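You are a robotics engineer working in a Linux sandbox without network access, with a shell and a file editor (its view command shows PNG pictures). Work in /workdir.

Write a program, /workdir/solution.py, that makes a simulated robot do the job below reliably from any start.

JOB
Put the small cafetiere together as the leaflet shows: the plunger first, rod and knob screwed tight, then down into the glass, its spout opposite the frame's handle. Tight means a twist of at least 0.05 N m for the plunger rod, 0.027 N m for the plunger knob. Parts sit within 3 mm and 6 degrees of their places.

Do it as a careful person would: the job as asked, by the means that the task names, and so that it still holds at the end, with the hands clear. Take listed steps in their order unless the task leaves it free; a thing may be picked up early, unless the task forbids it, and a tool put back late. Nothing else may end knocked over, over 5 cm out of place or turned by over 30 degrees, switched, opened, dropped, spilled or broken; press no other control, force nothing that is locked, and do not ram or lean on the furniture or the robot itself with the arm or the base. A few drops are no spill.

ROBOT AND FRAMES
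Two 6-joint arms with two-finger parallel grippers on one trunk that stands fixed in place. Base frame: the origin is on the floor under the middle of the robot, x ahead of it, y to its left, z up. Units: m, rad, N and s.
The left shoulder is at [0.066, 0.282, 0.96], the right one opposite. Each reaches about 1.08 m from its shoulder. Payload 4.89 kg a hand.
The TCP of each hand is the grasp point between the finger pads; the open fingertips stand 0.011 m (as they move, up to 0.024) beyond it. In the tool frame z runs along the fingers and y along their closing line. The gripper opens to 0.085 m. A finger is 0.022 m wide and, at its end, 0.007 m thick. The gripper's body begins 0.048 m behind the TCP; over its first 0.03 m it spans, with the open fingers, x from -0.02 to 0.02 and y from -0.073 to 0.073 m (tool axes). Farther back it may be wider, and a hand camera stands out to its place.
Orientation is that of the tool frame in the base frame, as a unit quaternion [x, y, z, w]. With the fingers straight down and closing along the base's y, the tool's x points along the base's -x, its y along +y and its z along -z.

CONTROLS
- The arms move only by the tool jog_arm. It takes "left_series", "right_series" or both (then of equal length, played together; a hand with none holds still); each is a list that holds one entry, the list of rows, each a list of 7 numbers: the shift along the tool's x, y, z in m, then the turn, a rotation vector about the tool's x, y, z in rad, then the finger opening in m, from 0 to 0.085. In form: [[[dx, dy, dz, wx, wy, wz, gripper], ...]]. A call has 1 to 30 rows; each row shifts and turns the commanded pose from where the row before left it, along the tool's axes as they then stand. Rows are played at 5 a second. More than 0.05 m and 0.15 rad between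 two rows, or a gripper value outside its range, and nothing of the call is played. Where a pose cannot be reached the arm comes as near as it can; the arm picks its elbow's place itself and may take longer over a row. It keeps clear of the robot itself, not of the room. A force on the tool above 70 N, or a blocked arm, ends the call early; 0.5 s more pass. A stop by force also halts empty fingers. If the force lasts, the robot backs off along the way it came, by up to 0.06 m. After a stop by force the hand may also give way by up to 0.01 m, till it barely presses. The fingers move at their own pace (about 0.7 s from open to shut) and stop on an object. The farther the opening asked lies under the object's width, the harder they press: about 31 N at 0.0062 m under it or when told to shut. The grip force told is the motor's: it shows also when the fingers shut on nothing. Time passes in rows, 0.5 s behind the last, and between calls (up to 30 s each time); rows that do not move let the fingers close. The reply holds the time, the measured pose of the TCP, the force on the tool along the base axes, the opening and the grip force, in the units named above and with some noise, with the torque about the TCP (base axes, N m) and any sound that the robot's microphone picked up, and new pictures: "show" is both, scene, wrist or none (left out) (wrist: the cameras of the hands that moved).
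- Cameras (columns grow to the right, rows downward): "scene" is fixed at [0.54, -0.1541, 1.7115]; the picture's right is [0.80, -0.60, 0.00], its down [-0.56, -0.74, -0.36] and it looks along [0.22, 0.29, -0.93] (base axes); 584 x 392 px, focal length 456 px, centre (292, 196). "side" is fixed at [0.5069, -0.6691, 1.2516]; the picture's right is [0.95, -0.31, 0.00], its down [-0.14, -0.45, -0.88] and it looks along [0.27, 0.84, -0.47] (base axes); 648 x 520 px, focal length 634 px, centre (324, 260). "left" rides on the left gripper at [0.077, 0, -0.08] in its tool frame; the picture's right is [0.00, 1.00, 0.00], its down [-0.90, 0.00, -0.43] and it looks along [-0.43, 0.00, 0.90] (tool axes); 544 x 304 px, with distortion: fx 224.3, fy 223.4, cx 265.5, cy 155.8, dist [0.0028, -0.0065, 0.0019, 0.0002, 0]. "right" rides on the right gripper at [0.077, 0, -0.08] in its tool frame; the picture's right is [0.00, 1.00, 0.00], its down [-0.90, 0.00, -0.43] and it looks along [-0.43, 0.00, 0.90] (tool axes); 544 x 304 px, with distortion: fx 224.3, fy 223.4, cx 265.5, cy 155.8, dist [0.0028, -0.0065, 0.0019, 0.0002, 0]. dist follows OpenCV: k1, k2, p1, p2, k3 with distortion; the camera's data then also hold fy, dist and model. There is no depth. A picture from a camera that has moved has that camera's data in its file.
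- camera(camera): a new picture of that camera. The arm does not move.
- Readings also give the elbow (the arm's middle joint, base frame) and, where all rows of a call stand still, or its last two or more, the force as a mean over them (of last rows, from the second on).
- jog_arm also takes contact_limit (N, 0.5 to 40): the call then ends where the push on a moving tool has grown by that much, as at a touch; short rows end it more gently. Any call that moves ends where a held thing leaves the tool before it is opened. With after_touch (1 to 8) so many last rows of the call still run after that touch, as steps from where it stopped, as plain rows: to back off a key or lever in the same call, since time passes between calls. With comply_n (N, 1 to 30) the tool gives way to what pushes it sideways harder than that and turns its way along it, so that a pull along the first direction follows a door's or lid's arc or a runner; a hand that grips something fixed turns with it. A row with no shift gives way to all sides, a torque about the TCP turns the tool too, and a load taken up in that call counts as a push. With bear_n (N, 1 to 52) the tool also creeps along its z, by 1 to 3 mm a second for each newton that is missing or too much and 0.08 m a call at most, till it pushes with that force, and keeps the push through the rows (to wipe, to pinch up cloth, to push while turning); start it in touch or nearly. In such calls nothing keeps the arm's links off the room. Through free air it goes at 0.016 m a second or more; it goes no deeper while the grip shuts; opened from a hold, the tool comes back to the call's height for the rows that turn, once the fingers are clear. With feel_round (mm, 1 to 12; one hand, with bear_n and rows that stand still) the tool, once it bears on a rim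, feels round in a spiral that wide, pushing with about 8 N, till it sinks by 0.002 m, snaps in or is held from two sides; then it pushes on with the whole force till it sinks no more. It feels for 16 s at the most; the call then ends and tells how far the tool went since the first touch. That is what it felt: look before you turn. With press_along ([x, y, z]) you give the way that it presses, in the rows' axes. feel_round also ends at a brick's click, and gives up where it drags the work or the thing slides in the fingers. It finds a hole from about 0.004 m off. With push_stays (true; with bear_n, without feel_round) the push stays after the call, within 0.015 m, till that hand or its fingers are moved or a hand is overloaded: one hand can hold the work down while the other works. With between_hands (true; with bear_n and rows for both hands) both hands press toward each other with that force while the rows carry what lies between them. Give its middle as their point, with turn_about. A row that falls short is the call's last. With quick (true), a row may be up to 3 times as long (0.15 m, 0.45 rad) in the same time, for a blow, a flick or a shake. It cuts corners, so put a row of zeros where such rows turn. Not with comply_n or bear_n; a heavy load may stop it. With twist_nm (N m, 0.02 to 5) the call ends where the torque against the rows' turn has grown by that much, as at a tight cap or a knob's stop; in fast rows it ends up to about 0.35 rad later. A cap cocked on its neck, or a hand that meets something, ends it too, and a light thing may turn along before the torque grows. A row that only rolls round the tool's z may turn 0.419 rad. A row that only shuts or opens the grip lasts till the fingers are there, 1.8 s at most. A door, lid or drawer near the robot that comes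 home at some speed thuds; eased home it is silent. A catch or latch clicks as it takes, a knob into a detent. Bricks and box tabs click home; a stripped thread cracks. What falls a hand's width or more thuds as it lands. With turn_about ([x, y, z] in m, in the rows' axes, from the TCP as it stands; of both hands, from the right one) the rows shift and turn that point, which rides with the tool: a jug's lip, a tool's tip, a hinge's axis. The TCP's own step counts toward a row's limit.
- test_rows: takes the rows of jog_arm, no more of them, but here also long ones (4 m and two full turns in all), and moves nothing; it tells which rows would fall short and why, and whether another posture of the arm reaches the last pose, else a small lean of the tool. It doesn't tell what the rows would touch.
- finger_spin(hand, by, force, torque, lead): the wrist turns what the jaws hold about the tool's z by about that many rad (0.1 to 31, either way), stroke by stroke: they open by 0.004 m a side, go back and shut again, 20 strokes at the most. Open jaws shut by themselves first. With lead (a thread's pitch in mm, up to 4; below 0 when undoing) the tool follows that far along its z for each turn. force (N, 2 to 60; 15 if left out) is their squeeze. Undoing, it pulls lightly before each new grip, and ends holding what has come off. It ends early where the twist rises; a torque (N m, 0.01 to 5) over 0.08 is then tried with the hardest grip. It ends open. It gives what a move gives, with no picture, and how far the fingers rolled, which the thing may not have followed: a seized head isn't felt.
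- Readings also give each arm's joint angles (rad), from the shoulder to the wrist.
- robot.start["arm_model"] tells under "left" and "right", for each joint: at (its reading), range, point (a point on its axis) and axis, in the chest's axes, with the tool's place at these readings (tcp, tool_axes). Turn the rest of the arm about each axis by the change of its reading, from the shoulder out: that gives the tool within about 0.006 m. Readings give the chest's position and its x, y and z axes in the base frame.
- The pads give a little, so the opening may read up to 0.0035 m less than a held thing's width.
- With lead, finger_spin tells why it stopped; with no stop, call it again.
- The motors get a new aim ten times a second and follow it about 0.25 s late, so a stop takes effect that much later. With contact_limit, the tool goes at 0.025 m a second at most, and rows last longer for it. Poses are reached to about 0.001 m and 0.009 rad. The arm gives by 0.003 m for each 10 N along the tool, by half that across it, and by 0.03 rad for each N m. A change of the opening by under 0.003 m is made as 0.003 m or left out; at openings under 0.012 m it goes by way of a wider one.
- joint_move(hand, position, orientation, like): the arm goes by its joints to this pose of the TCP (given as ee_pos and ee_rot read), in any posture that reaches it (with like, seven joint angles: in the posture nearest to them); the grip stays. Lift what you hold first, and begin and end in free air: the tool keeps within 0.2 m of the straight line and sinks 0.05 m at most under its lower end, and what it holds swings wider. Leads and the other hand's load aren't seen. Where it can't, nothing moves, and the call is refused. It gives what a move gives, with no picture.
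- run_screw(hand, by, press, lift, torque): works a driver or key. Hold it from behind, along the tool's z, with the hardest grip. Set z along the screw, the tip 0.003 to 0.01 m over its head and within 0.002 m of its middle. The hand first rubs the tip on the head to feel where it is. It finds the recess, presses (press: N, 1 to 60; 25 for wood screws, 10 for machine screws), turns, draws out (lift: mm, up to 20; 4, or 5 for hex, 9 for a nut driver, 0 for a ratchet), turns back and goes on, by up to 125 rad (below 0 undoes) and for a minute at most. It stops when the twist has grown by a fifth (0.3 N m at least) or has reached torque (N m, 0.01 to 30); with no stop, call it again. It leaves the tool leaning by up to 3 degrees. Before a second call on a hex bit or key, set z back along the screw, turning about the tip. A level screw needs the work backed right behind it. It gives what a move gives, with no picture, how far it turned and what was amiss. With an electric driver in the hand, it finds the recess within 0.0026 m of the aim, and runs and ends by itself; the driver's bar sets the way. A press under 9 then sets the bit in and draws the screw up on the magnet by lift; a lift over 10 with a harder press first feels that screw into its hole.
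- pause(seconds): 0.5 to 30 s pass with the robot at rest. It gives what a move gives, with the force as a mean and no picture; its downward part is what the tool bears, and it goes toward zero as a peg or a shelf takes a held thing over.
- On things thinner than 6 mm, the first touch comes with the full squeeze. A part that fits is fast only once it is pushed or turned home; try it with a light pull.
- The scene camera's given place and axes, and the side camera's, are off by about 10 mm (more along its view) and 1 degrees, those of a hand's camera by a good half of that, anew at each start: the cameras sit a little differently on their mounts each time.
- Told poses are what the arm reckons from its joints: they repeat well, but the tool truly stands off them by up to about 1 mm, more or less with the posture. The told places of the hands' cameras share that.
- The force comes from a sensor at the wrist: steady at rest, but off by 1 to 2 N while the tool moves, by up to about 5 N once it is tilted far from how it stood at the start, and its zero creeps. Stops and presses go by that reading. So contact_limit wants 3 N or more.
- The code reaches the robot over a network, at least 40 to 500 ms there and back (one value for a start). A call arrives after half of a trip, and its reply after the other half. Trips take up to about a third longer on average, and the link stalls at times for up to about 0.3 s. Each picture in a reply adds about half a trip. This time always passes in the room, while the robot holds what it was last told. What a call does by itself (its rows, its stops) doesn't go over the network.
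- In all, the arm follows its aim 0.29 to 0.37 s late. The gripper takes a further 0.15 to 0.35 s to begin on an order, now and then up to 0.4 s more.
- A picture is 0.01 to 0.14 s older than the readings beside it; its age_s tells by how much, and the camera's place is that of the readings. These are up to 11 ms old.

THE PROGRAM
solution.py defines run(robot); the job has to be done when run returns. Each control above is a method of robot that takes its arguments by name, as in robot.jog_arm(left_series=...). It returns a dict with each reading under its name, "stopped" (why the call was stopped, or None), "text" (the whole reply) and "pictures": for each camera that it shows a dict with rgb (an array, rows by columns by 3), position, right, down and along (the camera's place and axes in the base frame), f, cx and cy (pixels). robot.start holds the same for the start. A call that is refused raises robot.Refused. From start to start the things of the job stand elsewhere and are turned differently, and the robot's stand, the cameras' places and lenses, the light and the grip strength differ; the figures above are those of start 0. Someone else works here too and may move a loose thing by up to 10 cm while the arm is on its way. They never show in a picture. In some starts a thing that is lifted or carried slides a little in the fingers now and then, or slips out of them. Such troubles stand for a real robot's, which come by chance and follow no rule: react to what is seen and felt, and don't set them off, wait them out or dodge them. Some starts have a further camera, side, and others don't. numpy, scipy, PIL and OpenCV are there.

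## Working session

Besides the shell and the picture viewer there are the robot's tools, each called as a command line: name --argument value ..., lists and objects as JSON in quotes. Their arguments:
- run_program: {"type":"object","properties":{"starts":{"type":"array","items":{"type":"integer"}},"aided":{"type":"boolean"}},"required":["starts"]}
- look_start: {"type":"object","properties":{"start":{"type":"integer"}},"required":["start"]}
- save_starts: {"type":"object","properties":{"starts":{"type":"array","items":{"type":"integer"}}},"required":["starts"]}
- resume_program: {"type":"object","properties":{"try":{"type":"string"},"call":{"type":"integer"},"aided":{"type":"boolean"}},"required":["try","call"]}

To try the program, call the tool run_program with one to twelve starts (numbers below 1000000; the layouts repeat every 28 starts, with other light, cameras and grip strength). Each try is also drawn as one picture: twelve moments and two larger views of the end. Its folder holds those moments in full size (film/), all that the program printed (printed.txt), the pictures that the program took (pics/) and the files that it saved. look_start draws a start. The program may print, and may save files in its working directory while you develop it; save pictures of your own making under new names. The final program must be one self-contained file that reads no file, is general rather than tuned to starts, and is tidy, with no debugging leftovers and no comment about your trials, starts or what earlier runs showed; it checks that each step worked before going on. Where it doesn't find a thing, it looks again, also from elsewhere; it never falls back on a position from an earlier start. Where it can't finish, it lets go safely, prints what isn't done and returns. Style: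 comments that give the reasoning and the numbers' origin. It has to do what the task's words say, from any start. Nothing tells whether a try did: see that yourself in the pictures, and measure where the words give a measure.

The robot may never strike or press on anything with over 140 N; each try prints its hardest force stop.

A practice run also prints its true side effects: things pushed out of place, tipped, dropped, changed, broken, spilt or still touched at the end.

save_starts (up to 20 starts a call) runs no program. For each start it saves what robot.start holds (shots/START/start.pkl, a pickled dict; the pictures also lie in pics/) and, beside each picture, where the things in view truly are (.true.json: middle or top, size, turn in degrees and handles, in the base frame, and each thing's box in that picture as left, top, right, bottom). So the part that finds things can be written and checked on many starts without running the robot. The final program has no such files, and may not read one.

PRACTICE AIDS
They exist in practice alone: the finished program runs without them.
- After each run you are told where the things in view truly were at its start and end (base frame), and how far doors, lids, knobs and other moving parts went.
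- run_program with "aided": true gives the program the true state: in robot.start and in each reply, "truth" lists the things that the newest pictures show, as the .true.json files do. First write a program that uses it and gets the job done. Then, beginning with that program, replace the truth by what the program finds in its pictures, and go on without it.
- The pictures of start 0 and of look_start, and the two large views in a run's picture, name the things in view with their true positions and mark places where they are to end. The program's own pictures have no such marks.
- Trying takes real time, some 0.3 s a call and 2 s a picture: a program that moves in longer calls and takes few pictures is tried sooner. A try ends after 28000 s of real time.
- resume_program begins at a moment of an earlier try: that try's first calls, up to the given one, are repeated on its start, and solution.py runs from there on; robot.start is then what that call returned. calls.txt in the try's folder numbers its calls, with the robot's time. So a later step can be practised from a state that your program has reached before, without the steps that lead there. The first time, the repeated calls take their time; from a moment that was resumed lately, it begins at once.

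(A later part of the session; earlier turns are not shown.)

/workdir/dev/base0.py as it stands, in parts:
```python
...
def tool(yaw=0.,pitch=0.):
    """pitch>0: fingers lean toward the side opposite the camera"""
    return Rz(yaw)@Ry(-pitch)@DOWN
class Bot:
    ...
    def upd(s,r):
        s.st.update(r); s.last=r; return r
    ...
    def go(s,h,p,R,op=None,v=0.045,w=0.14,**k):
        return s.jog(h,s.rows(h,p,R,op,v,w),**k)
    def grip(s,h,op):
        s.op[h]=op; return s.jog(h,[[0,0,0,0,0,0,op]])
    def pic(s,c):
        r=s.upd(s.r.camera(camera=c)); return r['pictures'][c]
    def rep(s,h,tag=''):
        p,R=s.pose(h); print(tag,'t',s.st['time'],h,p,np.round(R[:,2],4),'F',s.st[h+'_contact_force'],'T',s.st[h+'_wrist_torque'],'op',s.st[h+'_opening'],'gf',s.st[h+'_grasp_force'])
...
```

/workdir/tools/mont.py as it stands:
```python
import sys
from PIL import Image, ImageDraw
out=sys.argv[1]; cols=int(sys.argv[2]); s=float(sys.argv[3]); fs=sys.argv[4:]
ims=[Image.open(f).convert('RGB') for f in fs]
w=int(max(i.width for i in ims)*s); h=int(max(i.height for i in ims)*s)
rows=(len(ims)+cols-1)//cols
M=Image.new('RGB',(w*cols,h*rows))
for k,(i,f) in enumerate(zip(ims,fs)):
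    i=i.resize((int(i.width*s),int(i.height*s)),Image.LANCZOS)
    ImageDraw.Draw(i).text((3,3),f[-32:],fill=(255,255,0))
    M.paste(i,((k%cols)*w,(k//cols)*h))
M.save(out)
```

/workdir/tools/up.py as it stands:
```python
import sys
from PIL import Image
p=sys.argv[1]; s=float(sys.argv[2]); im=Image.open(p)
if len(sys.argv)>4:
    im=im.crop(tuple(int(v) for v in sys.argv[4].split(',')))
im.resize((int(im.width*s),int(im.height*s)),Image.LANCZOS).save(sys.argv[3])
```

```bash
cd /workdir; ls runs/004_start0 runs/004_start0/pics | head -60; cut -c1-1500 runs/004_start0/printed.txt | grep -v "^\[{" | head -70 | cut -c1-700; cat runs/004_start0/calls.txt | head -8 | cut -c1-300
```

```text
runs/004_start0:
calls.txt
film
film.png
pics
printed.txt
solution.py

runs/004_start0/pics:
000_left.json
000_left.png
000_right.json
000_right.png
000_scene.json
000_scene.png
000_side.json
000_side.png
002_left.json
002_left.png
004_left.json
004_left.png
006_left.json
006_left.png
009_left.json
009_left.png
011_left.json
011_left.png
014_left.json
014_left.png
017_left.json
017_left.png
019_left.json
019_left.png
021_left.json
021_left.png
025_right.json
025_right.png
027_right.json
027_right.png
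029_right.json
029_right.png
031_right.json
031_right.png
036_right.json
036_right.png
041_right.json
041_right.png
046_right.json
046_right.png
049_left.json
049_left.png
052_left.json
052_left.png
['Refused', 'start']
time: 1.7
left_ee_pos: [0.7997, 0.2502, 1.0496]
left_ee_rot: [-0.001, 0.956, 0.002, 0.294]
left_contact_force: [-0.5, 1.8, -1.6]
left_wrist_torque: [-0.21, -0.2, -0.13]
left_opening: 0.0853
left_grasp_force: 0.0
left_joint angles: [0.059, 0.412, 0.0, 1.567, 2.576, 1.607, 0.051]
left_elbow: [0.2301, 0.4031, 1.3491]
right_ee_pos: [0.517, -0.2169, 1.0697]
right_ee_rot: [0.0, 1.0, 0.0, 0.0]
right_contact_force: [0.1, 0.3, -0.1]
right_wrist_torque: [-0.05, 0.01, 0.01]
right_opening: 0.0853
right_grasp_force: 0.0
right_joint angles: [0.147, -0.007, 0.0, 1.766, 1.759, 1.571, 0.147]
right_elbow: [0.0559, -0.4141, 1.3849]
left joints allow a turn about the tool's z of: [2.967, -2.967]
chest position: [-0.0001, 0.0, 0.96]
chest axes: [[1.0, 0.0, 0.0001], [0.0, 1.0, 0.0], [-0.0001, 0.0, 1.0]]
{'stopped': None, 'time': 1.7, 'left_ee_pos': [0.7997, 0.2502, 1.0496], 'left_ee_rot': [-0.001, 0.956, 0.002, 0.294], 'left_contact_force': [-0.5, 1.8, -1.6], 'left_wrist_torque': [-0.21, -0.2, -0.13], 'left_opening': 0.0853, 'left_grasp_force': 0.0, 'left_joint angles': [0.059, 0.412, 0.0, 1.567, 2.576, 1.607, 0.051], 'left_elbow': [0.2301, 0.4031, 1.3491], 'right_ee_pos': [0.517, -0.2169, 1.0697], 'right_ee_rot': [0.0, 1.0, 0.0, 0.0], 'right_contact_force': [0.1, 0.3, -0.1], 'right_wrist_torque': [-0.05, 0.01, 0.01], 'right_opening': 0.0853, 'right_grasp_force': 0.0, 'right_joint angles': [0.147, -0.007, 0.0, 1.766, 1.759, 1.571, 0.147], 'right_elbow': [0.0559, -0.4141, 1.3849], "left join
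 t 3.3 left [0.9498 0.2186 1.0014] [ 0.5671 -0.0063 -0.8236] F [-0.7, 2.0, -1.5] T [-0.24, -0.22, -0.14] op 0.0853 gf 0.0
 t 4.5 left [0.9807 0.2805 0.9505] [ 0.5656 -0.0038 -0.8247] F [-0.6, 1.6, -2.2] T [-0.18, -0.27, -0.11] op 0.0853 gf 0.0
 t 5.8 left [0.9796 0.2801 0.8996] [ 0.2946  0.002  -0.9556] F [0.2, 0.8, -0.3] T [-0.12, 0.0, -0.03] op 0.0853 gf 0.1
 t 7.0 left [0.9803 0.3303 0.8502] [ 0.2946  0.     -0.9556] F [0.2, 0.4, -0.4] T [-0.06, -0.02, 0.01] op 0.0853 gf 0.1
 t 10.5 left [0.7408 0.2388 0.8996] [ 0.004  0.002 -1.   ] F [-0.5, 0.2, -0.4] T [-0.04, -0.06, 0.0] op 0.0853 gf 0.1
 t 11.9 left [0.7401 0.2387 0.8002] [ 0.  0. -1.] F [0.0, 0.5, 0.2] T [-0.06, -0.01, 0.02] op 0.0853 gf 0.0
 t 12.9 left [0.7396 0.2393 0.7648] [ 0.  0. -1.] F [0.5, 0.1, -0.2] T [-0.02, 0.08, 0.01] op 0.0853 gf 0.1
taken
 t 14.5 left [0.7221 0.378  0.8   ] [ 0.002 -0.002 -1.   ] F [0.0, 0.2, -0.5] T [-0.03, -0.03, 0.0] op 0.0853 gf 0.1
 t 18.1 right [ 0.7497 -0.1642  0.9494] [-0.004 -0.002 -1.   ] F [-0.1, -0.3, 0.2] T [0.05, -0.03, -0.02] op 0.0853 gf 0.0
 t 19.7 right [ 0.7509 -0.2461  0.8004] [ 0.     0.002 -1.   ] F [0.2, 0.0, 0.5] T [-0.01, 0.03, -0.03] op 0.0853 gf 0.1
 t 21.0 right [ 0.7494 -0.1634  0.7996] [ 0.004  0.    -1.   ] F [0.4, -0.1, 0.1] T [0.02, 0.03, -0.02] op 0.0853 gf 0.1
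 t 22.2 right [ 0.7501 -0.082   0.7998] [ 0.002 -0.004 -1.   ] F [0.1, -0.6, 0.1] T [0.08, -0.01, 0.0] op 0.0853 gf 0.0
 t 26.4 right [ 0.8275 -0.2514  0.9003] [ 0.    -0.006 -1.   ] F [0.0, -0.2, 0.2] T [0.03, 0.0, 0.0] op 0.0853 gf 0.0
 t 30.4 right [ 0.8457 -0.1102  0.8191] [-0.004  0.004 -1.   ] F [0.2, -0.1, 0.2] T [0.0, 0.01, -0.01] op 0.0853 gf 0.1
 t 34.5 right [0.7608 0.0299 0.8702] [ 0.002   0.01   -0.9999] F [0.2, -0.1, 0.5] T [0.01, 0.01, -0.04] op 0.0853 gf 0.0
 t 39.1 left [0.9087 0.2026 0.9689] [-0.004  0.006 -1.   ] F [-0.8, 0.5, 0.2] T [-0.11, -0.12, 0.01] op 0.0853 gf 0.0
 t 40.3 left [0.9084 0.2036 0.8904] [ 0.    -0.004 -1.   ] F [0.1, 0.3, 0.4] T [-0.05, 0.01, 0.02] op 0.0853 gf 0.0
{'stopped': None, 'text': 'left hand would fall short: row 1 (row 1: joint 3 at its end (1 is at the shoulder); short by 0.065 m and 0.0 rad; no clear posture reaches the last pose from here)', 'left hand would fall short': 'row 1 (row 1: joint 3 at its end (1 is at the shoulder); short by 0.065 m and 0.0 rad; no clear posture reaches the last pose from here)', 'truth': [{'name': 'cafetiere frame', 'centre': [0.76, 0.047, 0.785], 'size': [0.122, 0.076, 0.09], 'yaw': 63.0, 'tilt': 0, 'foot_top_z': [0.74, 0.83]}, {'name': 'cafetiere glass', 'centre': [0.909, 0.203, 0.805], 'size': [0.068, 0.068, 0.13], 'yaw': 132.0, 'tilt': 0, 'foot_top_z': [0.74, 0.87]}, {'name': 'cross plate', 'centre': [0.7
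1 1.7 s jog_arm
2 1.8 s camera
3 3.3 s jog_arm
4 3.3 s camera
5 4.5 s jog_arm
6 4.5 s camera
7 5.8 s jog_arm
8 5.9 s camera
```

```bash
cd /workdir; P=runs/004_start0/pics; python3 tools/mont.py view/a.png 2 1.8 $P/004_left.png $P/006_left.png $P/009_left.png $P/011_left.png;  python3 tools/mont.py view/b.png 3 1.2 $P/{014,017,019,021}_left.png $P/{025,027,029,031,036,041,046}_right.png $P/052_left.png
```

```text
(no output)
```

View /workdir/view/a.png

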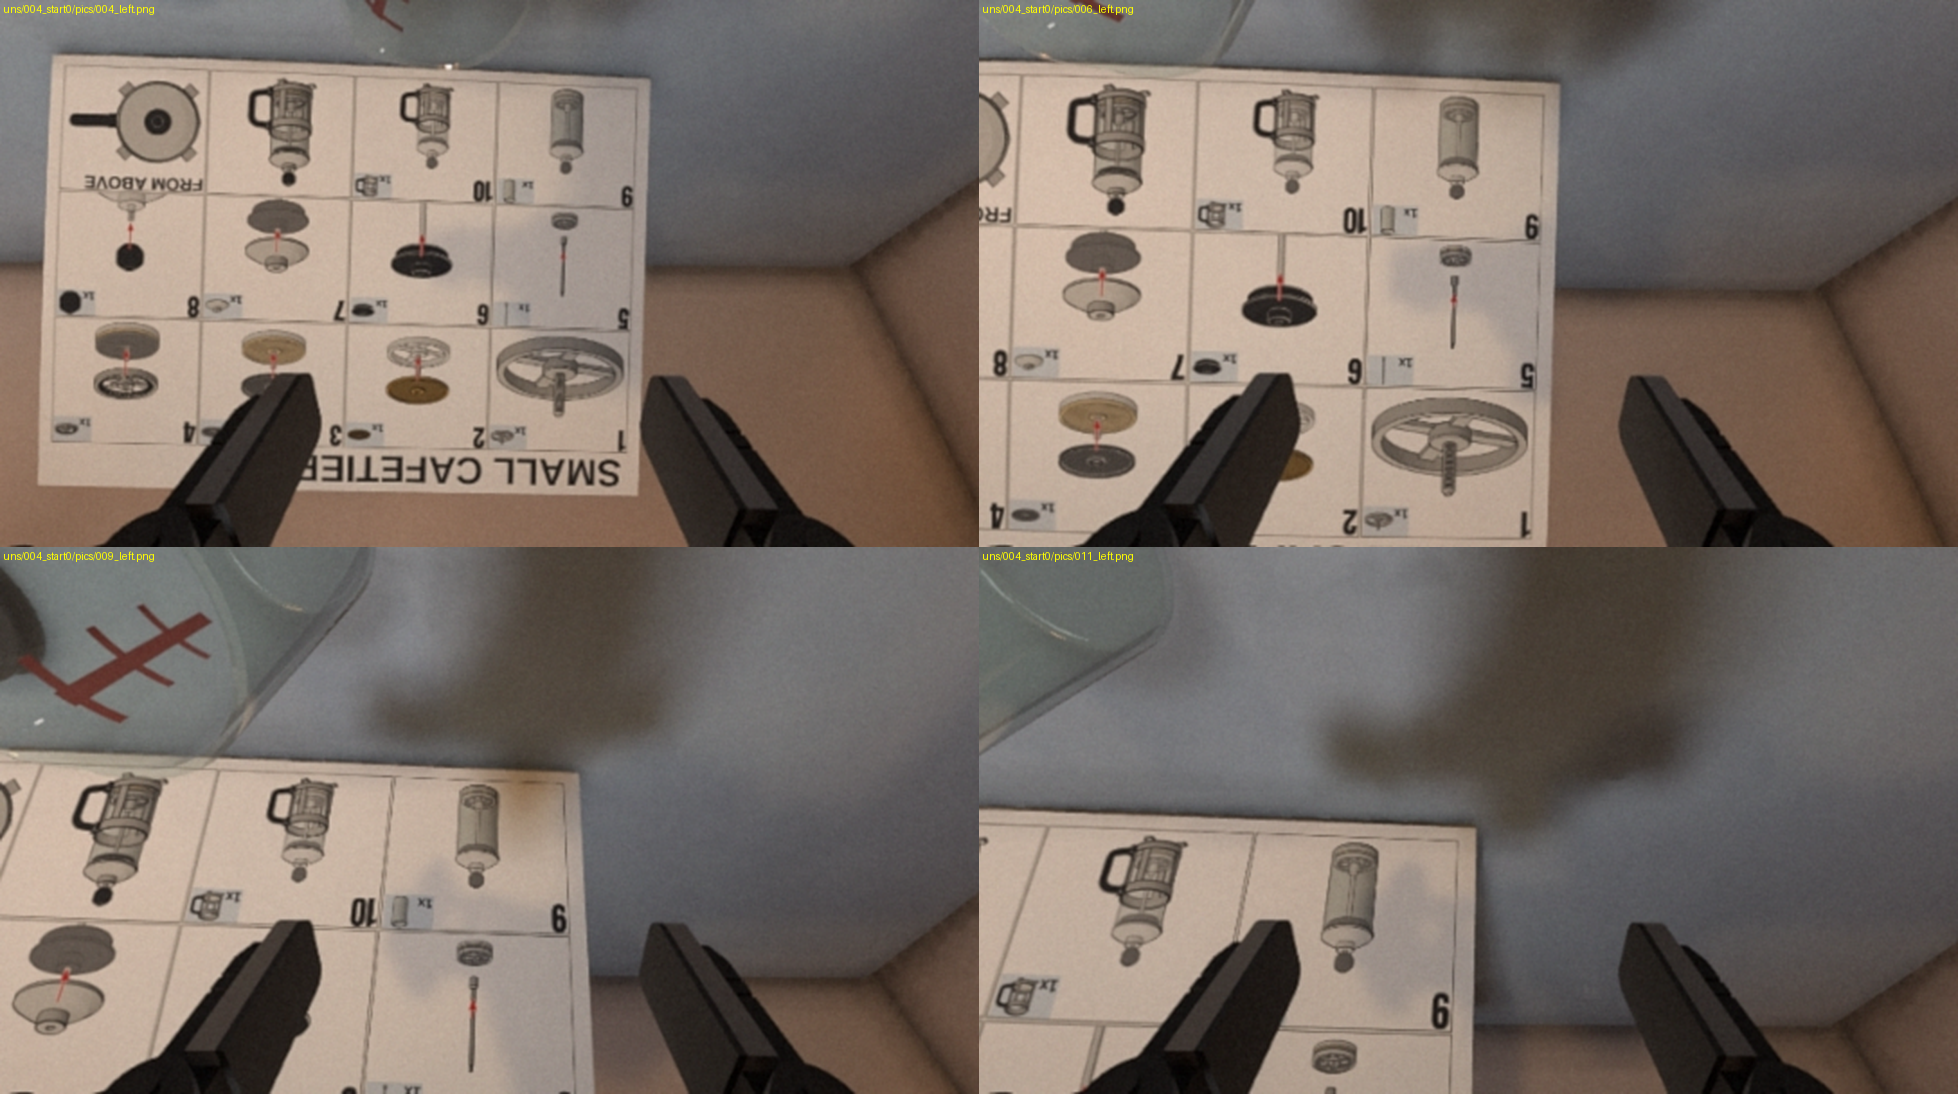

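View /workdir/view/b.png

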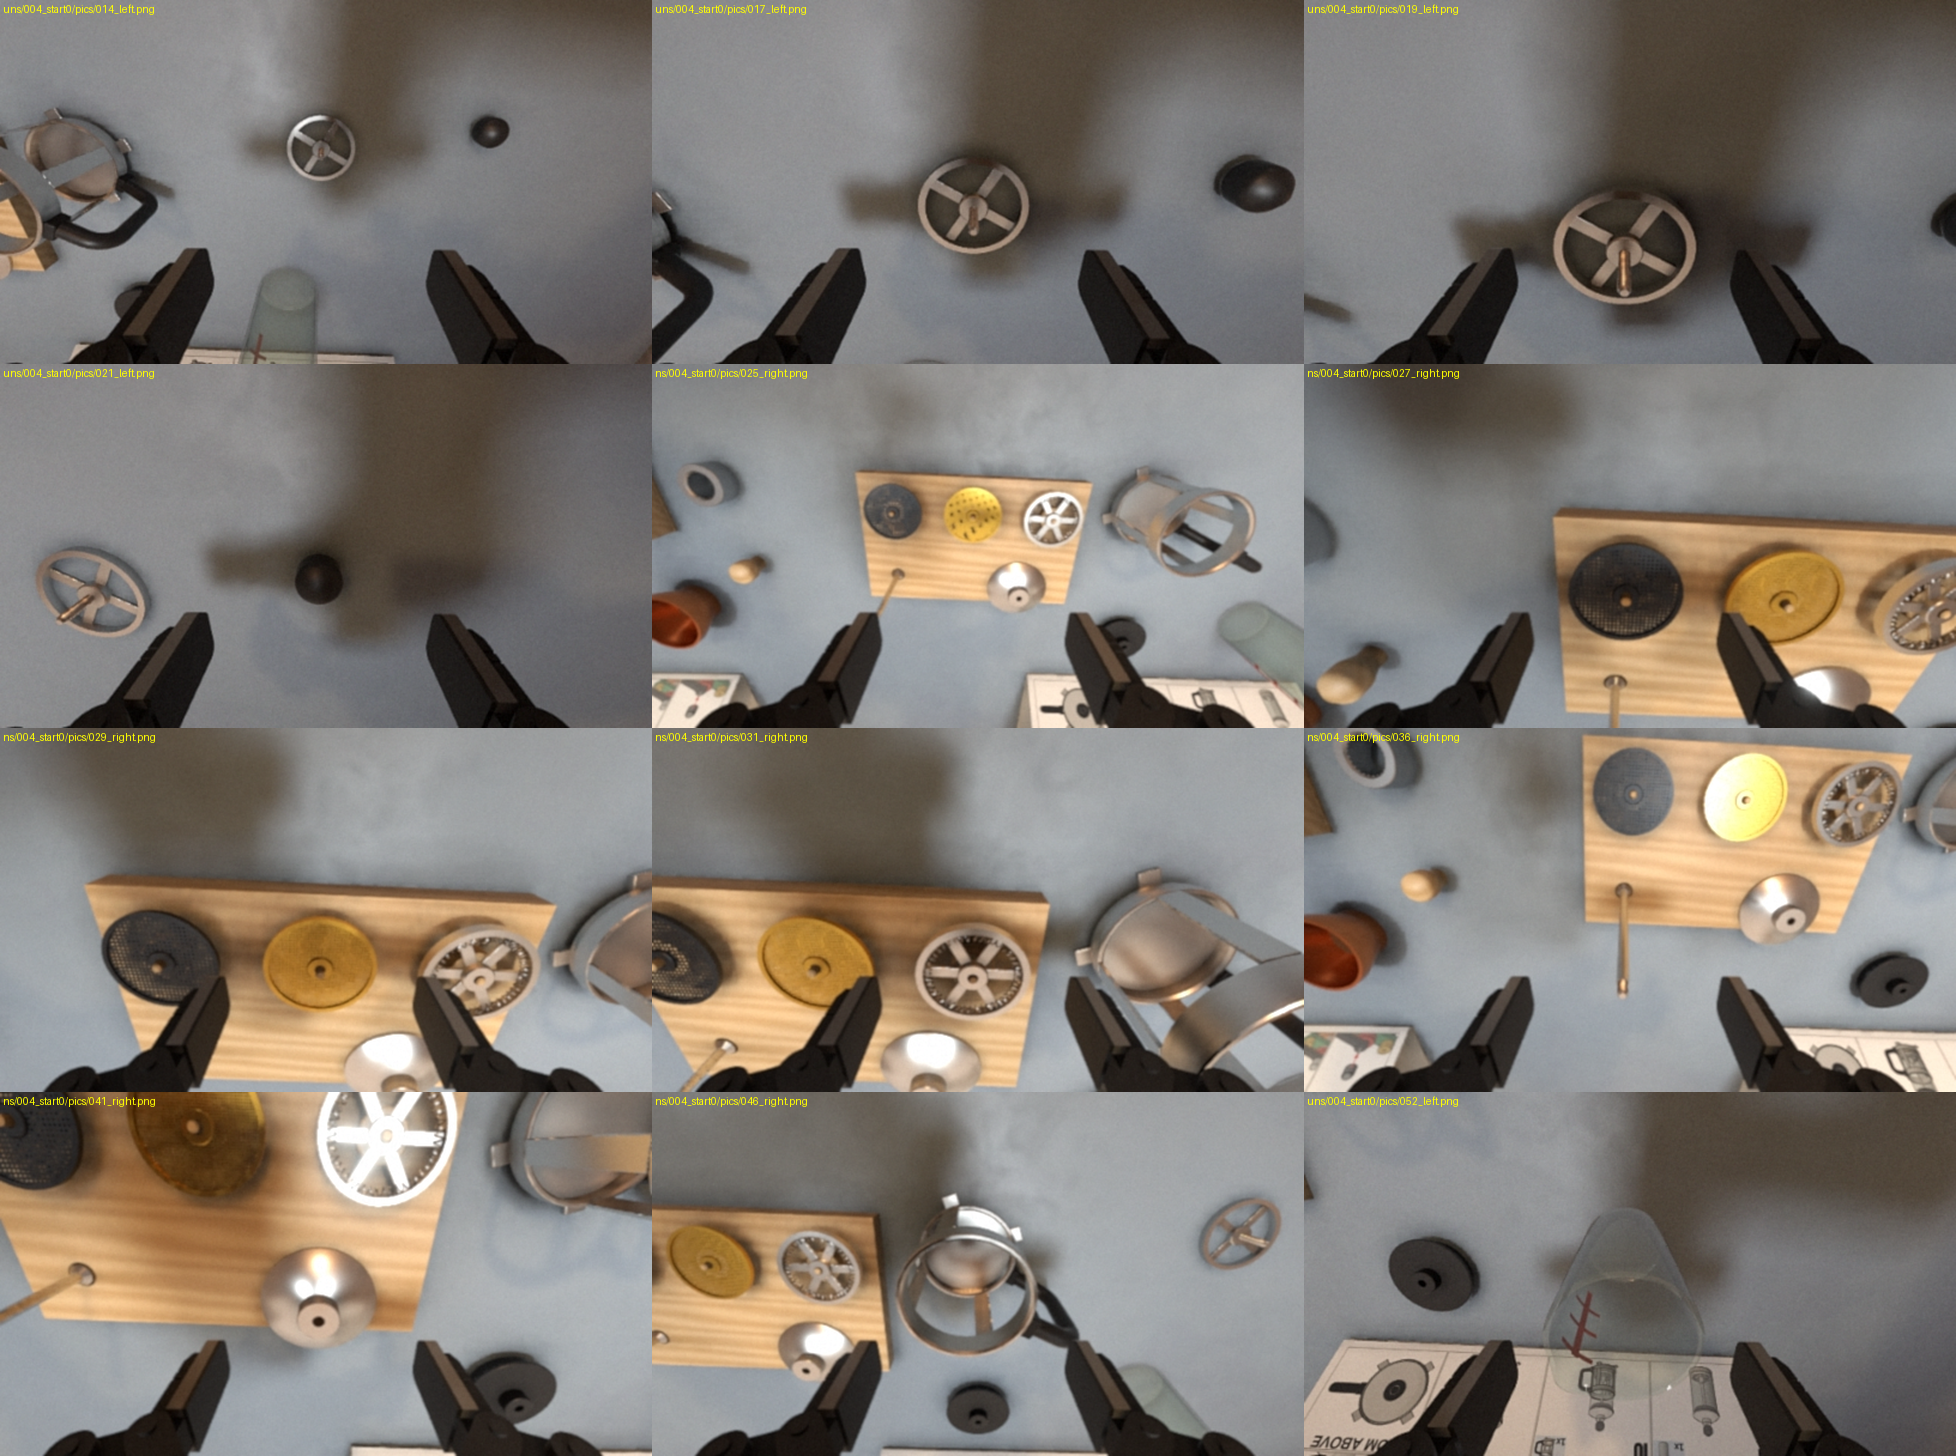

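```bash
cd /workdir; P=runs/004_start0/pics; python3 - <<'E'
from PIL import Image, ImageOps
P='runs/004_start0/pics/'
a=Image.open(P+'006_left.png').crop((0,30,330,130)).rotate(180).resize((1650,500),Image.LANCZOS)
b=ImageOps.autocontrast(Image.open(P+'052_left.png').crop((180,80,360,270))).resize((720,760),Image.LANCZOS)
c=ImageOps.autocontrast(Image.open(P+'049_left.png').crop((200,80,340,230))).resize((700,750),Image.LANCZOS)
M=Image.new('RGB',(1650,1260)); M.paste(a,(0,0)); M.paste(b,(0,500)); M.paste(c,(730,500)); M.save('view/a.png')
E
```

```text
(no output)
```

View /workdir/view/a.png

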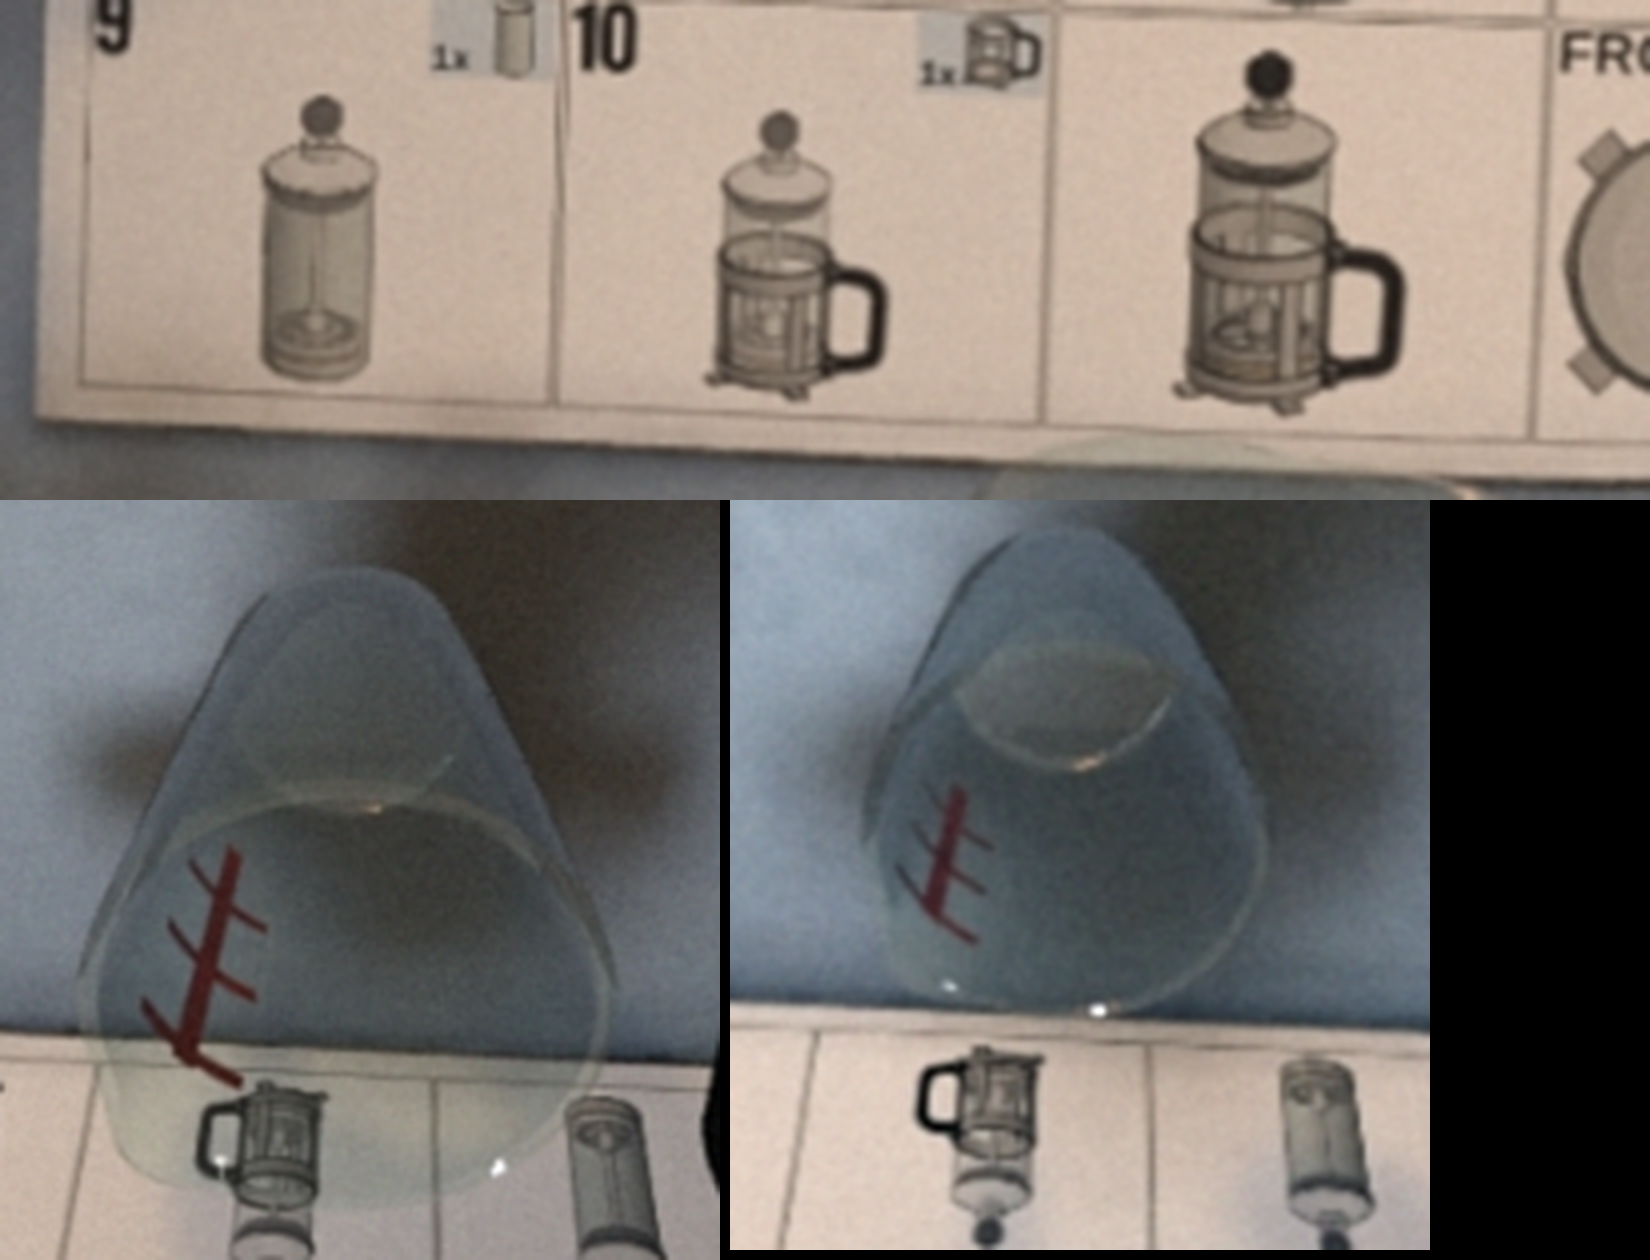

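```bash
cd /workdir
cat > dev/e2.py <<'E'
def run(robot):
    b=Bot(robot)
    for h,xy in(('left',(0.80,0.33)),('right',(0.63,-0.25))):
      b.go(h,[*xy,0.80],tool())
      for op in(0.085,0.07,0.06,0.04,0.02,0.0):
        b.grip(h,op); b.go(h,[*xy,0.772],tool())
        r=b.go(h,[*xy,0.745],tool(),v=0.002,contact_limit=3); b.rep(h,'touch')
        r=b.upd(robot.pause(seconds=0.5)); b.rep(h,'rest')
        b.go(h,[*xy,0.78],tool())
        if h=='right' and op==0.06: break
      b.go(h,[*xy,1.0],tool(),0.085)
    b.go('right',[0.6,-0.1,1.0],tool(-np.pi/2*0))
    # left camera looks horizontally at the right hand
    b.go('left',[0.6,0.25,1.0],tool(0))
    b.go('left',[0.6,0.15,1.0],tool(-np.pi/2,1.1)); b.rep('left')
    for yaw,op in((0,0.085),(np.pi/2,0.085),(np.pi/2,0.06),(np.pi/2,0.0),(2.9,0.0)):
        b.go('right',[0.6,-0.1,0.93],tool(yaw),op); b.go('right',[0.6,-0.1,0.93],tool(yaw),op); b.rep('right'); b.pic('left')
    b.pic('side')
E
cat dev/base0.py dev/e2.py > solution.py
```

```text
(no output)
```

run_program --starts '[0]' --aided true

```text
start 0: the program ran to its end; ended at 89 s after 68 calls; force stops 0; side effects: none; picture: runs/005_start0/film.png
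truly, at the start (base frame, m): cafetiere frame middle [0.76, 0.047, 0.785], turned 63.0 degrees; cafetiere glass middle [0.909, 0.203, 0.805], turned 132.0 degrees; cross plate middle [0.74, 0.239, 0.753], turned 58.0 degrees; fine filter middle [0.751, -0.164, 0.769], turned 87.0 degrees; coarse filter middle [0.747, -0.246, 0.769], turned 87.0 degrees; spiral plate middle [0.755, -0.082, 0.771], turned 87.0 degrees; lid strainer middle [0.934, 0.037, 0.752], turned -27.0 degrees; domed lid middle [0.846, -0.111, 0.769], turned -2.0 degrees; plunger rod middle [0.827, -0.252, 0.818], turned 87.0 degrees; plunger knob middle [0.722, 0.378, 0.751], turned -76.0 degrees; drying rack middle [0.789, -0.166, 0.758], turned -93.0 degrees; ring burr middle [0.72, -0.44, 0.752], turned 90.0 degrees
truly, at the end (base frame, m): cafetiere frame middle [0.76, 0.047, 0.785], turned 63.0 degrees; cafetiere glass middle [0.909, 0.203, 0.805], turned 132.0 degrees; cross plate middle [0.74, 0.239, 0.753], turned 58.0 degrees; fine filter middle [0.751, -0.164, 0.769], turned 87.0 degrees; coarse filter middle [0.747, -0.246, 0.769], turned 87.0 degrees; spiral plate middle [0.755, -0.082, 0.771], turned 87.0 degrees; lid strainer middle [0.934, 0.037, 0.752], turned -27.0 degrees; domed lid middle [0.846, -0.111, 0.769], turned -2.0 degrees; plunger rod middle [0.827, -0.252, 0.818], turned 87.0 degrees; plunger knob middle [0.722, 0.378, 0.751], turned -76.0 degrees; drying rack middle [0.789, -0.166, 0.758], turned -93.0 degrees; ring burr middle [0.72, -0.44, 0.752], turned 90.0 degrees; crank knob middle [0.82, -0.43, 0.757], turned 90.0 degrees
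0.0203 gf 0.0
rest t 33.9 left [0.7994 0.3306 0.7643] [-0.002 -0.006 -1.   ] F [-0.3, -0.2, 0.0] T [0.05, -0.03, 0.02] op 0.0203 gf 0.0
stopped stopped in row 6 (left hand): the force on the tool changed by as much as was asked; the commanded pose now lies on the row's line, as far along as the tool got
touch t 39.0 left [0.8001 0.3297 0.7639] [-0.002  0.006 -1.   ] F [0.2, 0.3, 0.8] T [-0.06, 0.02, 0.03] op 0.0 gf 22.1
rest t 40.1 left [0.8001 0.3297 0.7639] [-0.002  0.006 -1.   ] F [0.4, 0.0, 0.0] T [-0.02, 0.06, 0.03] op 0.0 gf 22.3
stopped stopped in row 13 (right hand): the force on the tool changed by as much as was asked; the commanded pose now lies on the row's line, as far along as the tool got
touch t 49.8 right [ 0.6299 -0.2505  0.7509] [ 0.  0. -1.] F [0.6, -0.1, 0.9] T [0.06, 0.06, -0.01] op 0.0853 gf 0.5
rest t 50.8 right [ 0.6299 -0.2506  0.7509] [ 0.  0. -1.] F [0.6, -0.3, 0.6] T [0.04, 0.07, -0.01] op 0.0853 gf 0.3
stopped stopped in row 10 (right hand): the force on the tool changed by as much as was asked; the commanded pose now lies on the row's line, as far along as the tool got
touch t 56.5 right [ 0.6302 -0.2502  0.7562] [ 0.  0. -1.] F [0.6, 0.5, 0.8] T [-0.05, 0.09, -0.02] op 0.0705 gf 0.1
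rest t 57.6 right [ 0.6301 -0.2502  0.7562] [ 0.  0. -1.] F [0.3, 0.3, 0.7] T [-0.04, 0.05, -0.01] op 0.0705 gf 0.1
stopped stopped in row 9 (right hand): the force on the tool changed by as much as was asked; the commanded pose now lies on the row's line, as far along as the tool got
touch t 63.0 right [ 0.6299 -0.2498  0.759 ] [ 0.  0. -1.] F [-0.3, 0.2, 1.3] T [-0.01, -0.02, -0.01] op 0.0603 gf 0.0
rest t 64.1 right [ 0.6299 -0.2499  0.759 ] [ 0.002  0.    -1.   ] F [-0.1, 0.0, 0.4] T [0.02, -0.03, -0.02] op 0.0603 gf 0.1
 t 73.4 left [0.6003 0.1499 1.0008] [-0.0021 -0.8927 -0.4506] F [-0.4, -2.0, -1.6] T [-0.05, 0.03, 0.01] op 0.0853 gf 0.1
 t 75.4 right [ 0.6001 -0.1004  0.9306] [ 0.   -0.01 -1.  ] F [0.1, 0.3, 0.3] T [-0.02, 0.03, -0.02] op 0.0853 gf 0.1
 t 79.5 right [ 0.6001 -0.1005  0.9304] [ 0.0014  0.0042 -1.    ] F [-0.3, 0.0, 0.2] T [0.01, -0.06, -0.02] op 0.0853 gf 0.0
 t 82.2 right [ 0.5997 -0.0989  0.9305] [-0.0028 -0.0028 -1.    ] F [0.2, 0.1, 0.2] T [-0.02, 0.0, -0.02] op 0.0603 gf 0.0
 t 84.7 right [ 0.6001 -0.1004  0.9304] [-0.0042 -0.0014 -1.    ] F [-0.1, 0.1, -0.2] T [-0.04, -0.03, -0.02] op 0.0 gf 23.9
 t 88.4 right [ 0.6003 -0.0993  0.9302] [-0.0017  0.0022 -1.    ] F [0.1, 0.2, 0.1] T [-0.01, 0.01, -0.02] op 0.0 gf 23.8
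```

```bash
cd /workdir; D=$(ls -d runs/* | tail -1); cat $D/printed.txt | cut -c1-200; ls $D/pics
```

```text
stopped stopped in row 13 (left hand): the force on the tool changed by as much as was asked; the commanded pose now lies on the row's line, as far along as the tool got
touch t 6.9 left [0.8008 0.3295 0.7508] [ 0.  0. -1.] F [-0.1, -0.2, 0.4] T [0.07, -0.01, 0.01] op 0.0853 gf 0.7
rest t 8.0 left [0.8009 0.3295 0.7509] [ 0.  0. -1.] F [0.0, -0.4, -0.1] T [0.05, 0.02, 0.01] op 0.0853 gf 0.0
stopped stopped in row 10 (left hand): the force on the tool changed by as much as was asked; the commanded pose now lies on the row's line, as far along as the tool got
touch t 13.8 left [0.8002 0.3296 0.756 ] [ 0.  0. -1.] F [0.1, 0.2, 0.0] T [-0.03, 0.0, 0.02] op 0.0705 gf 0.3
rest t 14.9 left [0.8002 0.3297 0.756 ] [ 0.  0. -1.] F [0.1, 0.4, 0.0] T [-0.05, 0.02, 0.02] op 0.0705 gf 0.1
stopped stopped in row 9 (left hand): the force on the tool changed by as much as was asked; the commanded pose now lies on the row's line, as far along as the tool got
touch t 20.5 left [0.8002 0.3298 0.7588] [ 0.  0. -1.] F [0.0, 0.7, 0.1] T [-0.1, 0.01, 0.03] op 0.0603 gf 0.0
rest t 21.6 left [0.8002 0.3298 0.7588] [ 0.002  0.    -1.   ] F [0.2, 0.6, -0.7] T [-0.09, 0.02, 0.0] op 0.0603 gf 0.0
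stopped stopped in row 8 (left hand): the force on the tool changed by as much as was asked; the commanded pose now lies on the row's line, as far along as the tool got
touch t 26.9 left [0.8    0.3303 0.7626] [ 0.004  0.    -1.   ] F [-0.7, 0.6, 0.7] T [-0.06, -0.08, 0.02] op 0.0403 gf 0.0
rest t 28.0 left [0.7999 0.3303 0.7626] [ 0.004  0.    -1.   ] F [-0.2, 0.3, 0.1] T [-0.04, -0.01, 0.02] op 0.0403 gf 0.0
stopped stopped in row 6 (left hand): the force on the tool changed by as much as was asked; the commanded pose now lies on the row's line, as far along as the tool got
touch t 32.9 left [0.7994 0.3306 0.7642] [-0.002 -0.006 -1.   ] F [-0.2, -0.3, 0.4] T [0.05, 0.0, 0.0] op 0.0203 gf 0.0
rest t 33.9 left [0.7994 0.3306 0.7643] [-0.002 -0.006 -1.   ] F [-0.3, -0.2, 0.0] T [0.05, -0.03, 0.02] op 0.0203 gf 0.0
stopped stopped in row 6 (left hand): the force on the tool changed by as much as was asked; the commanded pose now lies on the row's line, as far along as the tool got
touch t 39.0 left [0.8001 0.3297 0.7639] [-0.002  0.006 -1.   ] F [0.2, 0.3, 0.8] T [-0.06, 0.02, 0.03] op 0.0 gf 22.1
rest t 40.1 left [0.8001 0.3297 0.7639] [-0.002  0.006 -1.   ] F [0.4, 0.0, 0.0] T [-0.02, 0.06, 0.03] op 0.0 gf 22.3
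stopped stopped in row 13 (right hand): the force on the tool changed by as much as was asked; the commanded pose now lies on the row's line, as far along as the tool got
touch t 49.8 right [ 0.6299 -0.2505  0.7509] [ 0.  0. -1.] F [0.6, -0.1, 0.9] T [0.06, 0.06, -0.01] op 0.0853 gf 0.5
rest t 50.8 right [ 0.6299 -0.2506  0.7509] [ 0.  0. -1.] F [0.6, -0.3, 0.6] T [0.04, 0.07, -0.01] op 0.0853 gf 0.3
stopped stopped in row 10 (right hand): the force on the tool changed by as much as was asked; the commanded pose now lies on the row's line, as far along as the tool got
touch t 56.5 right [ 0.6302 -0.2502  0.7562] [ 0.  0. -1.] F [0.6, 0.5, 0.8] T [-0.05, 0.09, -0.02] op 0.0705 gf 0.1
rest t 57.6 right [ 0.6301 -0.2502  0.7562] [ 0.  0. -1.] F [0.3, 0.3, 0.7] T [-0.04, 0.05, -0.01] op 0.0705 gf 0.1
stopped stopped in row 9 (right hand): the force on the tool changed by as much as was asked; the commanded pose now lies on the row's line, as far along as the tool got
touch t 63.0 right [ 0.6299 -0.2498  0.759 ] [ 0.  0. -1.] F [-0.3, 0.2, 1.3] T [-0.01, -0.02, -0.01] op 0.0603 gf 0.0
rest t 64.1 right [ 0.6299 -0.2499  0.759 ] [ 0.002  0.    -1.   ] F [-0.1, 0.0, 0.4] T [0.02, -0.03, -0.02] op 0.0603 gf 0.1
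 t 73.4 left [0.6003 0.1499 1.0008] [-0.0021 -0.8927 -0.4506] F [-0.4, -2.0, -1.6] T [-0.05, 0.03, 0.01] op 0.0853 gf 0.1
 t 75.4 right [ 0.6001 -0.1004  0.9306] [ 0.   -0.01 -1.  ] F [0.1, 0.3, 0.3] T [-0.02, 0.03, -0.02] op 0.0853 gf 0.1
 t 79.5 right [ 0.6001 -0.1005  0.9304] [ 0.0014  0.0042 -1.    ] F [-0.3, 0.0, 0.2] T [0.01, -0.06, -0.02] op 0.0853 gf 0.0
 t 82.2 right [ 0.5997 -0.0989  0.9305] [-0.0028 -0.0028 -1.    ] F [0.2, 0.1, 0.2] T [-0.02, 0.0, -0.02] op 0.0603 gf 0.0
 t 84.7 right [ 0.6001 -0.1004  0.9304] [-0.0042 -0.0014 -1.    ] F [-0.1, 0.1, -0.2] T [-0.04, -0.03, -0.02] op 0.0 gf 23.9
 t 88.4 right [ 0.6003 -0.0993  0.9302] [-0.0017  0.0022 -1.    ] F [0.1, 0.2, 0.1] T [-0.01, 0.01, -0.02] op 0.0 gf 23.8
000_left.json
000_left.png
000_right.json
000_right.png
000_scene.json
000_scene.png
000_side.json
000_side.png
067_left.json
067_left.png
071_left.json
071_left.png
074_left.json
074_left.png
078_left.json
078_left.png
081_left.json
081_left.png
082_side.json
082_side.png
```

```bash
cd /workdir
cat > tools/cam.py <<'E'
import json, numpy as np, cv2
from PIL import Image
def load(p):
    p=p.replace('.png','')
    d=json.load(open(p+'.json'))
    for k in('position','right','down','along','dist'):
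        if k in d: d[k]=np.array(d[k],float)
    d['rgb']=np.array(Image.open(p+'.png').convert('RGB')); return d
def proj(c,P):
    P=np.asarray(P,float)-c['position']; x=P@c['right'];y=P@c['down'];z=P@c['along']
    return np.stack([c['cx']+c['f']*x/z,c['cy']+c.get('fy',c['f'])*y/z],-1)
def rect(c,o,u,v,nu,nv,res):
    i,j=np.meshgrid(np.arange(nu),np.arange(nv))
    P=np.array(o)+i[...,None]*res*np.array(u)+j[...,None]*res*np.array(v)
    q=proj(c,P).astype(np.float32)
    return cv2.remap(c['rgb'],q[...,0],q[...,1],cv2.INTER_CUBIC)
E
python3 - <<'E'
import sys; sys.path.insert(0,'tools')
from cam import *
P='runs/005_start0/pics/'
ims=[]
for n in('067','071','074','078'):
    c=load(P+n+'_left'); im=rect(c,[0.6-0.12,-0.1,0.93+0.2],[1,0,0],[0,0,-1],480,480,0.0005)
    im=(255*(im/255.)**0.6).astype(np.uint8)
    for k in range(0,480,40):
        cv2.line(im,(k,0),(k,479),(0,255,0) if k!=240 else (255,0,0),1); cv2.line(im,(0,k),(479,k),(0,255,0) if k!=400 else (255,0,0),1)
    ims.append(im)
a=np.hstack(ims); s=np.array(Image.open(P+'082_side.png').convert('RGB'))
l=np.array(Image.open(P+'067_left.png').convert('RGB'))
b=np.zeros((520,1920,3),np.uint8); b[:,:648]=s; b[:304,660:660+544]=l
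Image.fromarray(np.vstack([a,b])).save('view/a.png')
E
```

```text
(no output)
```

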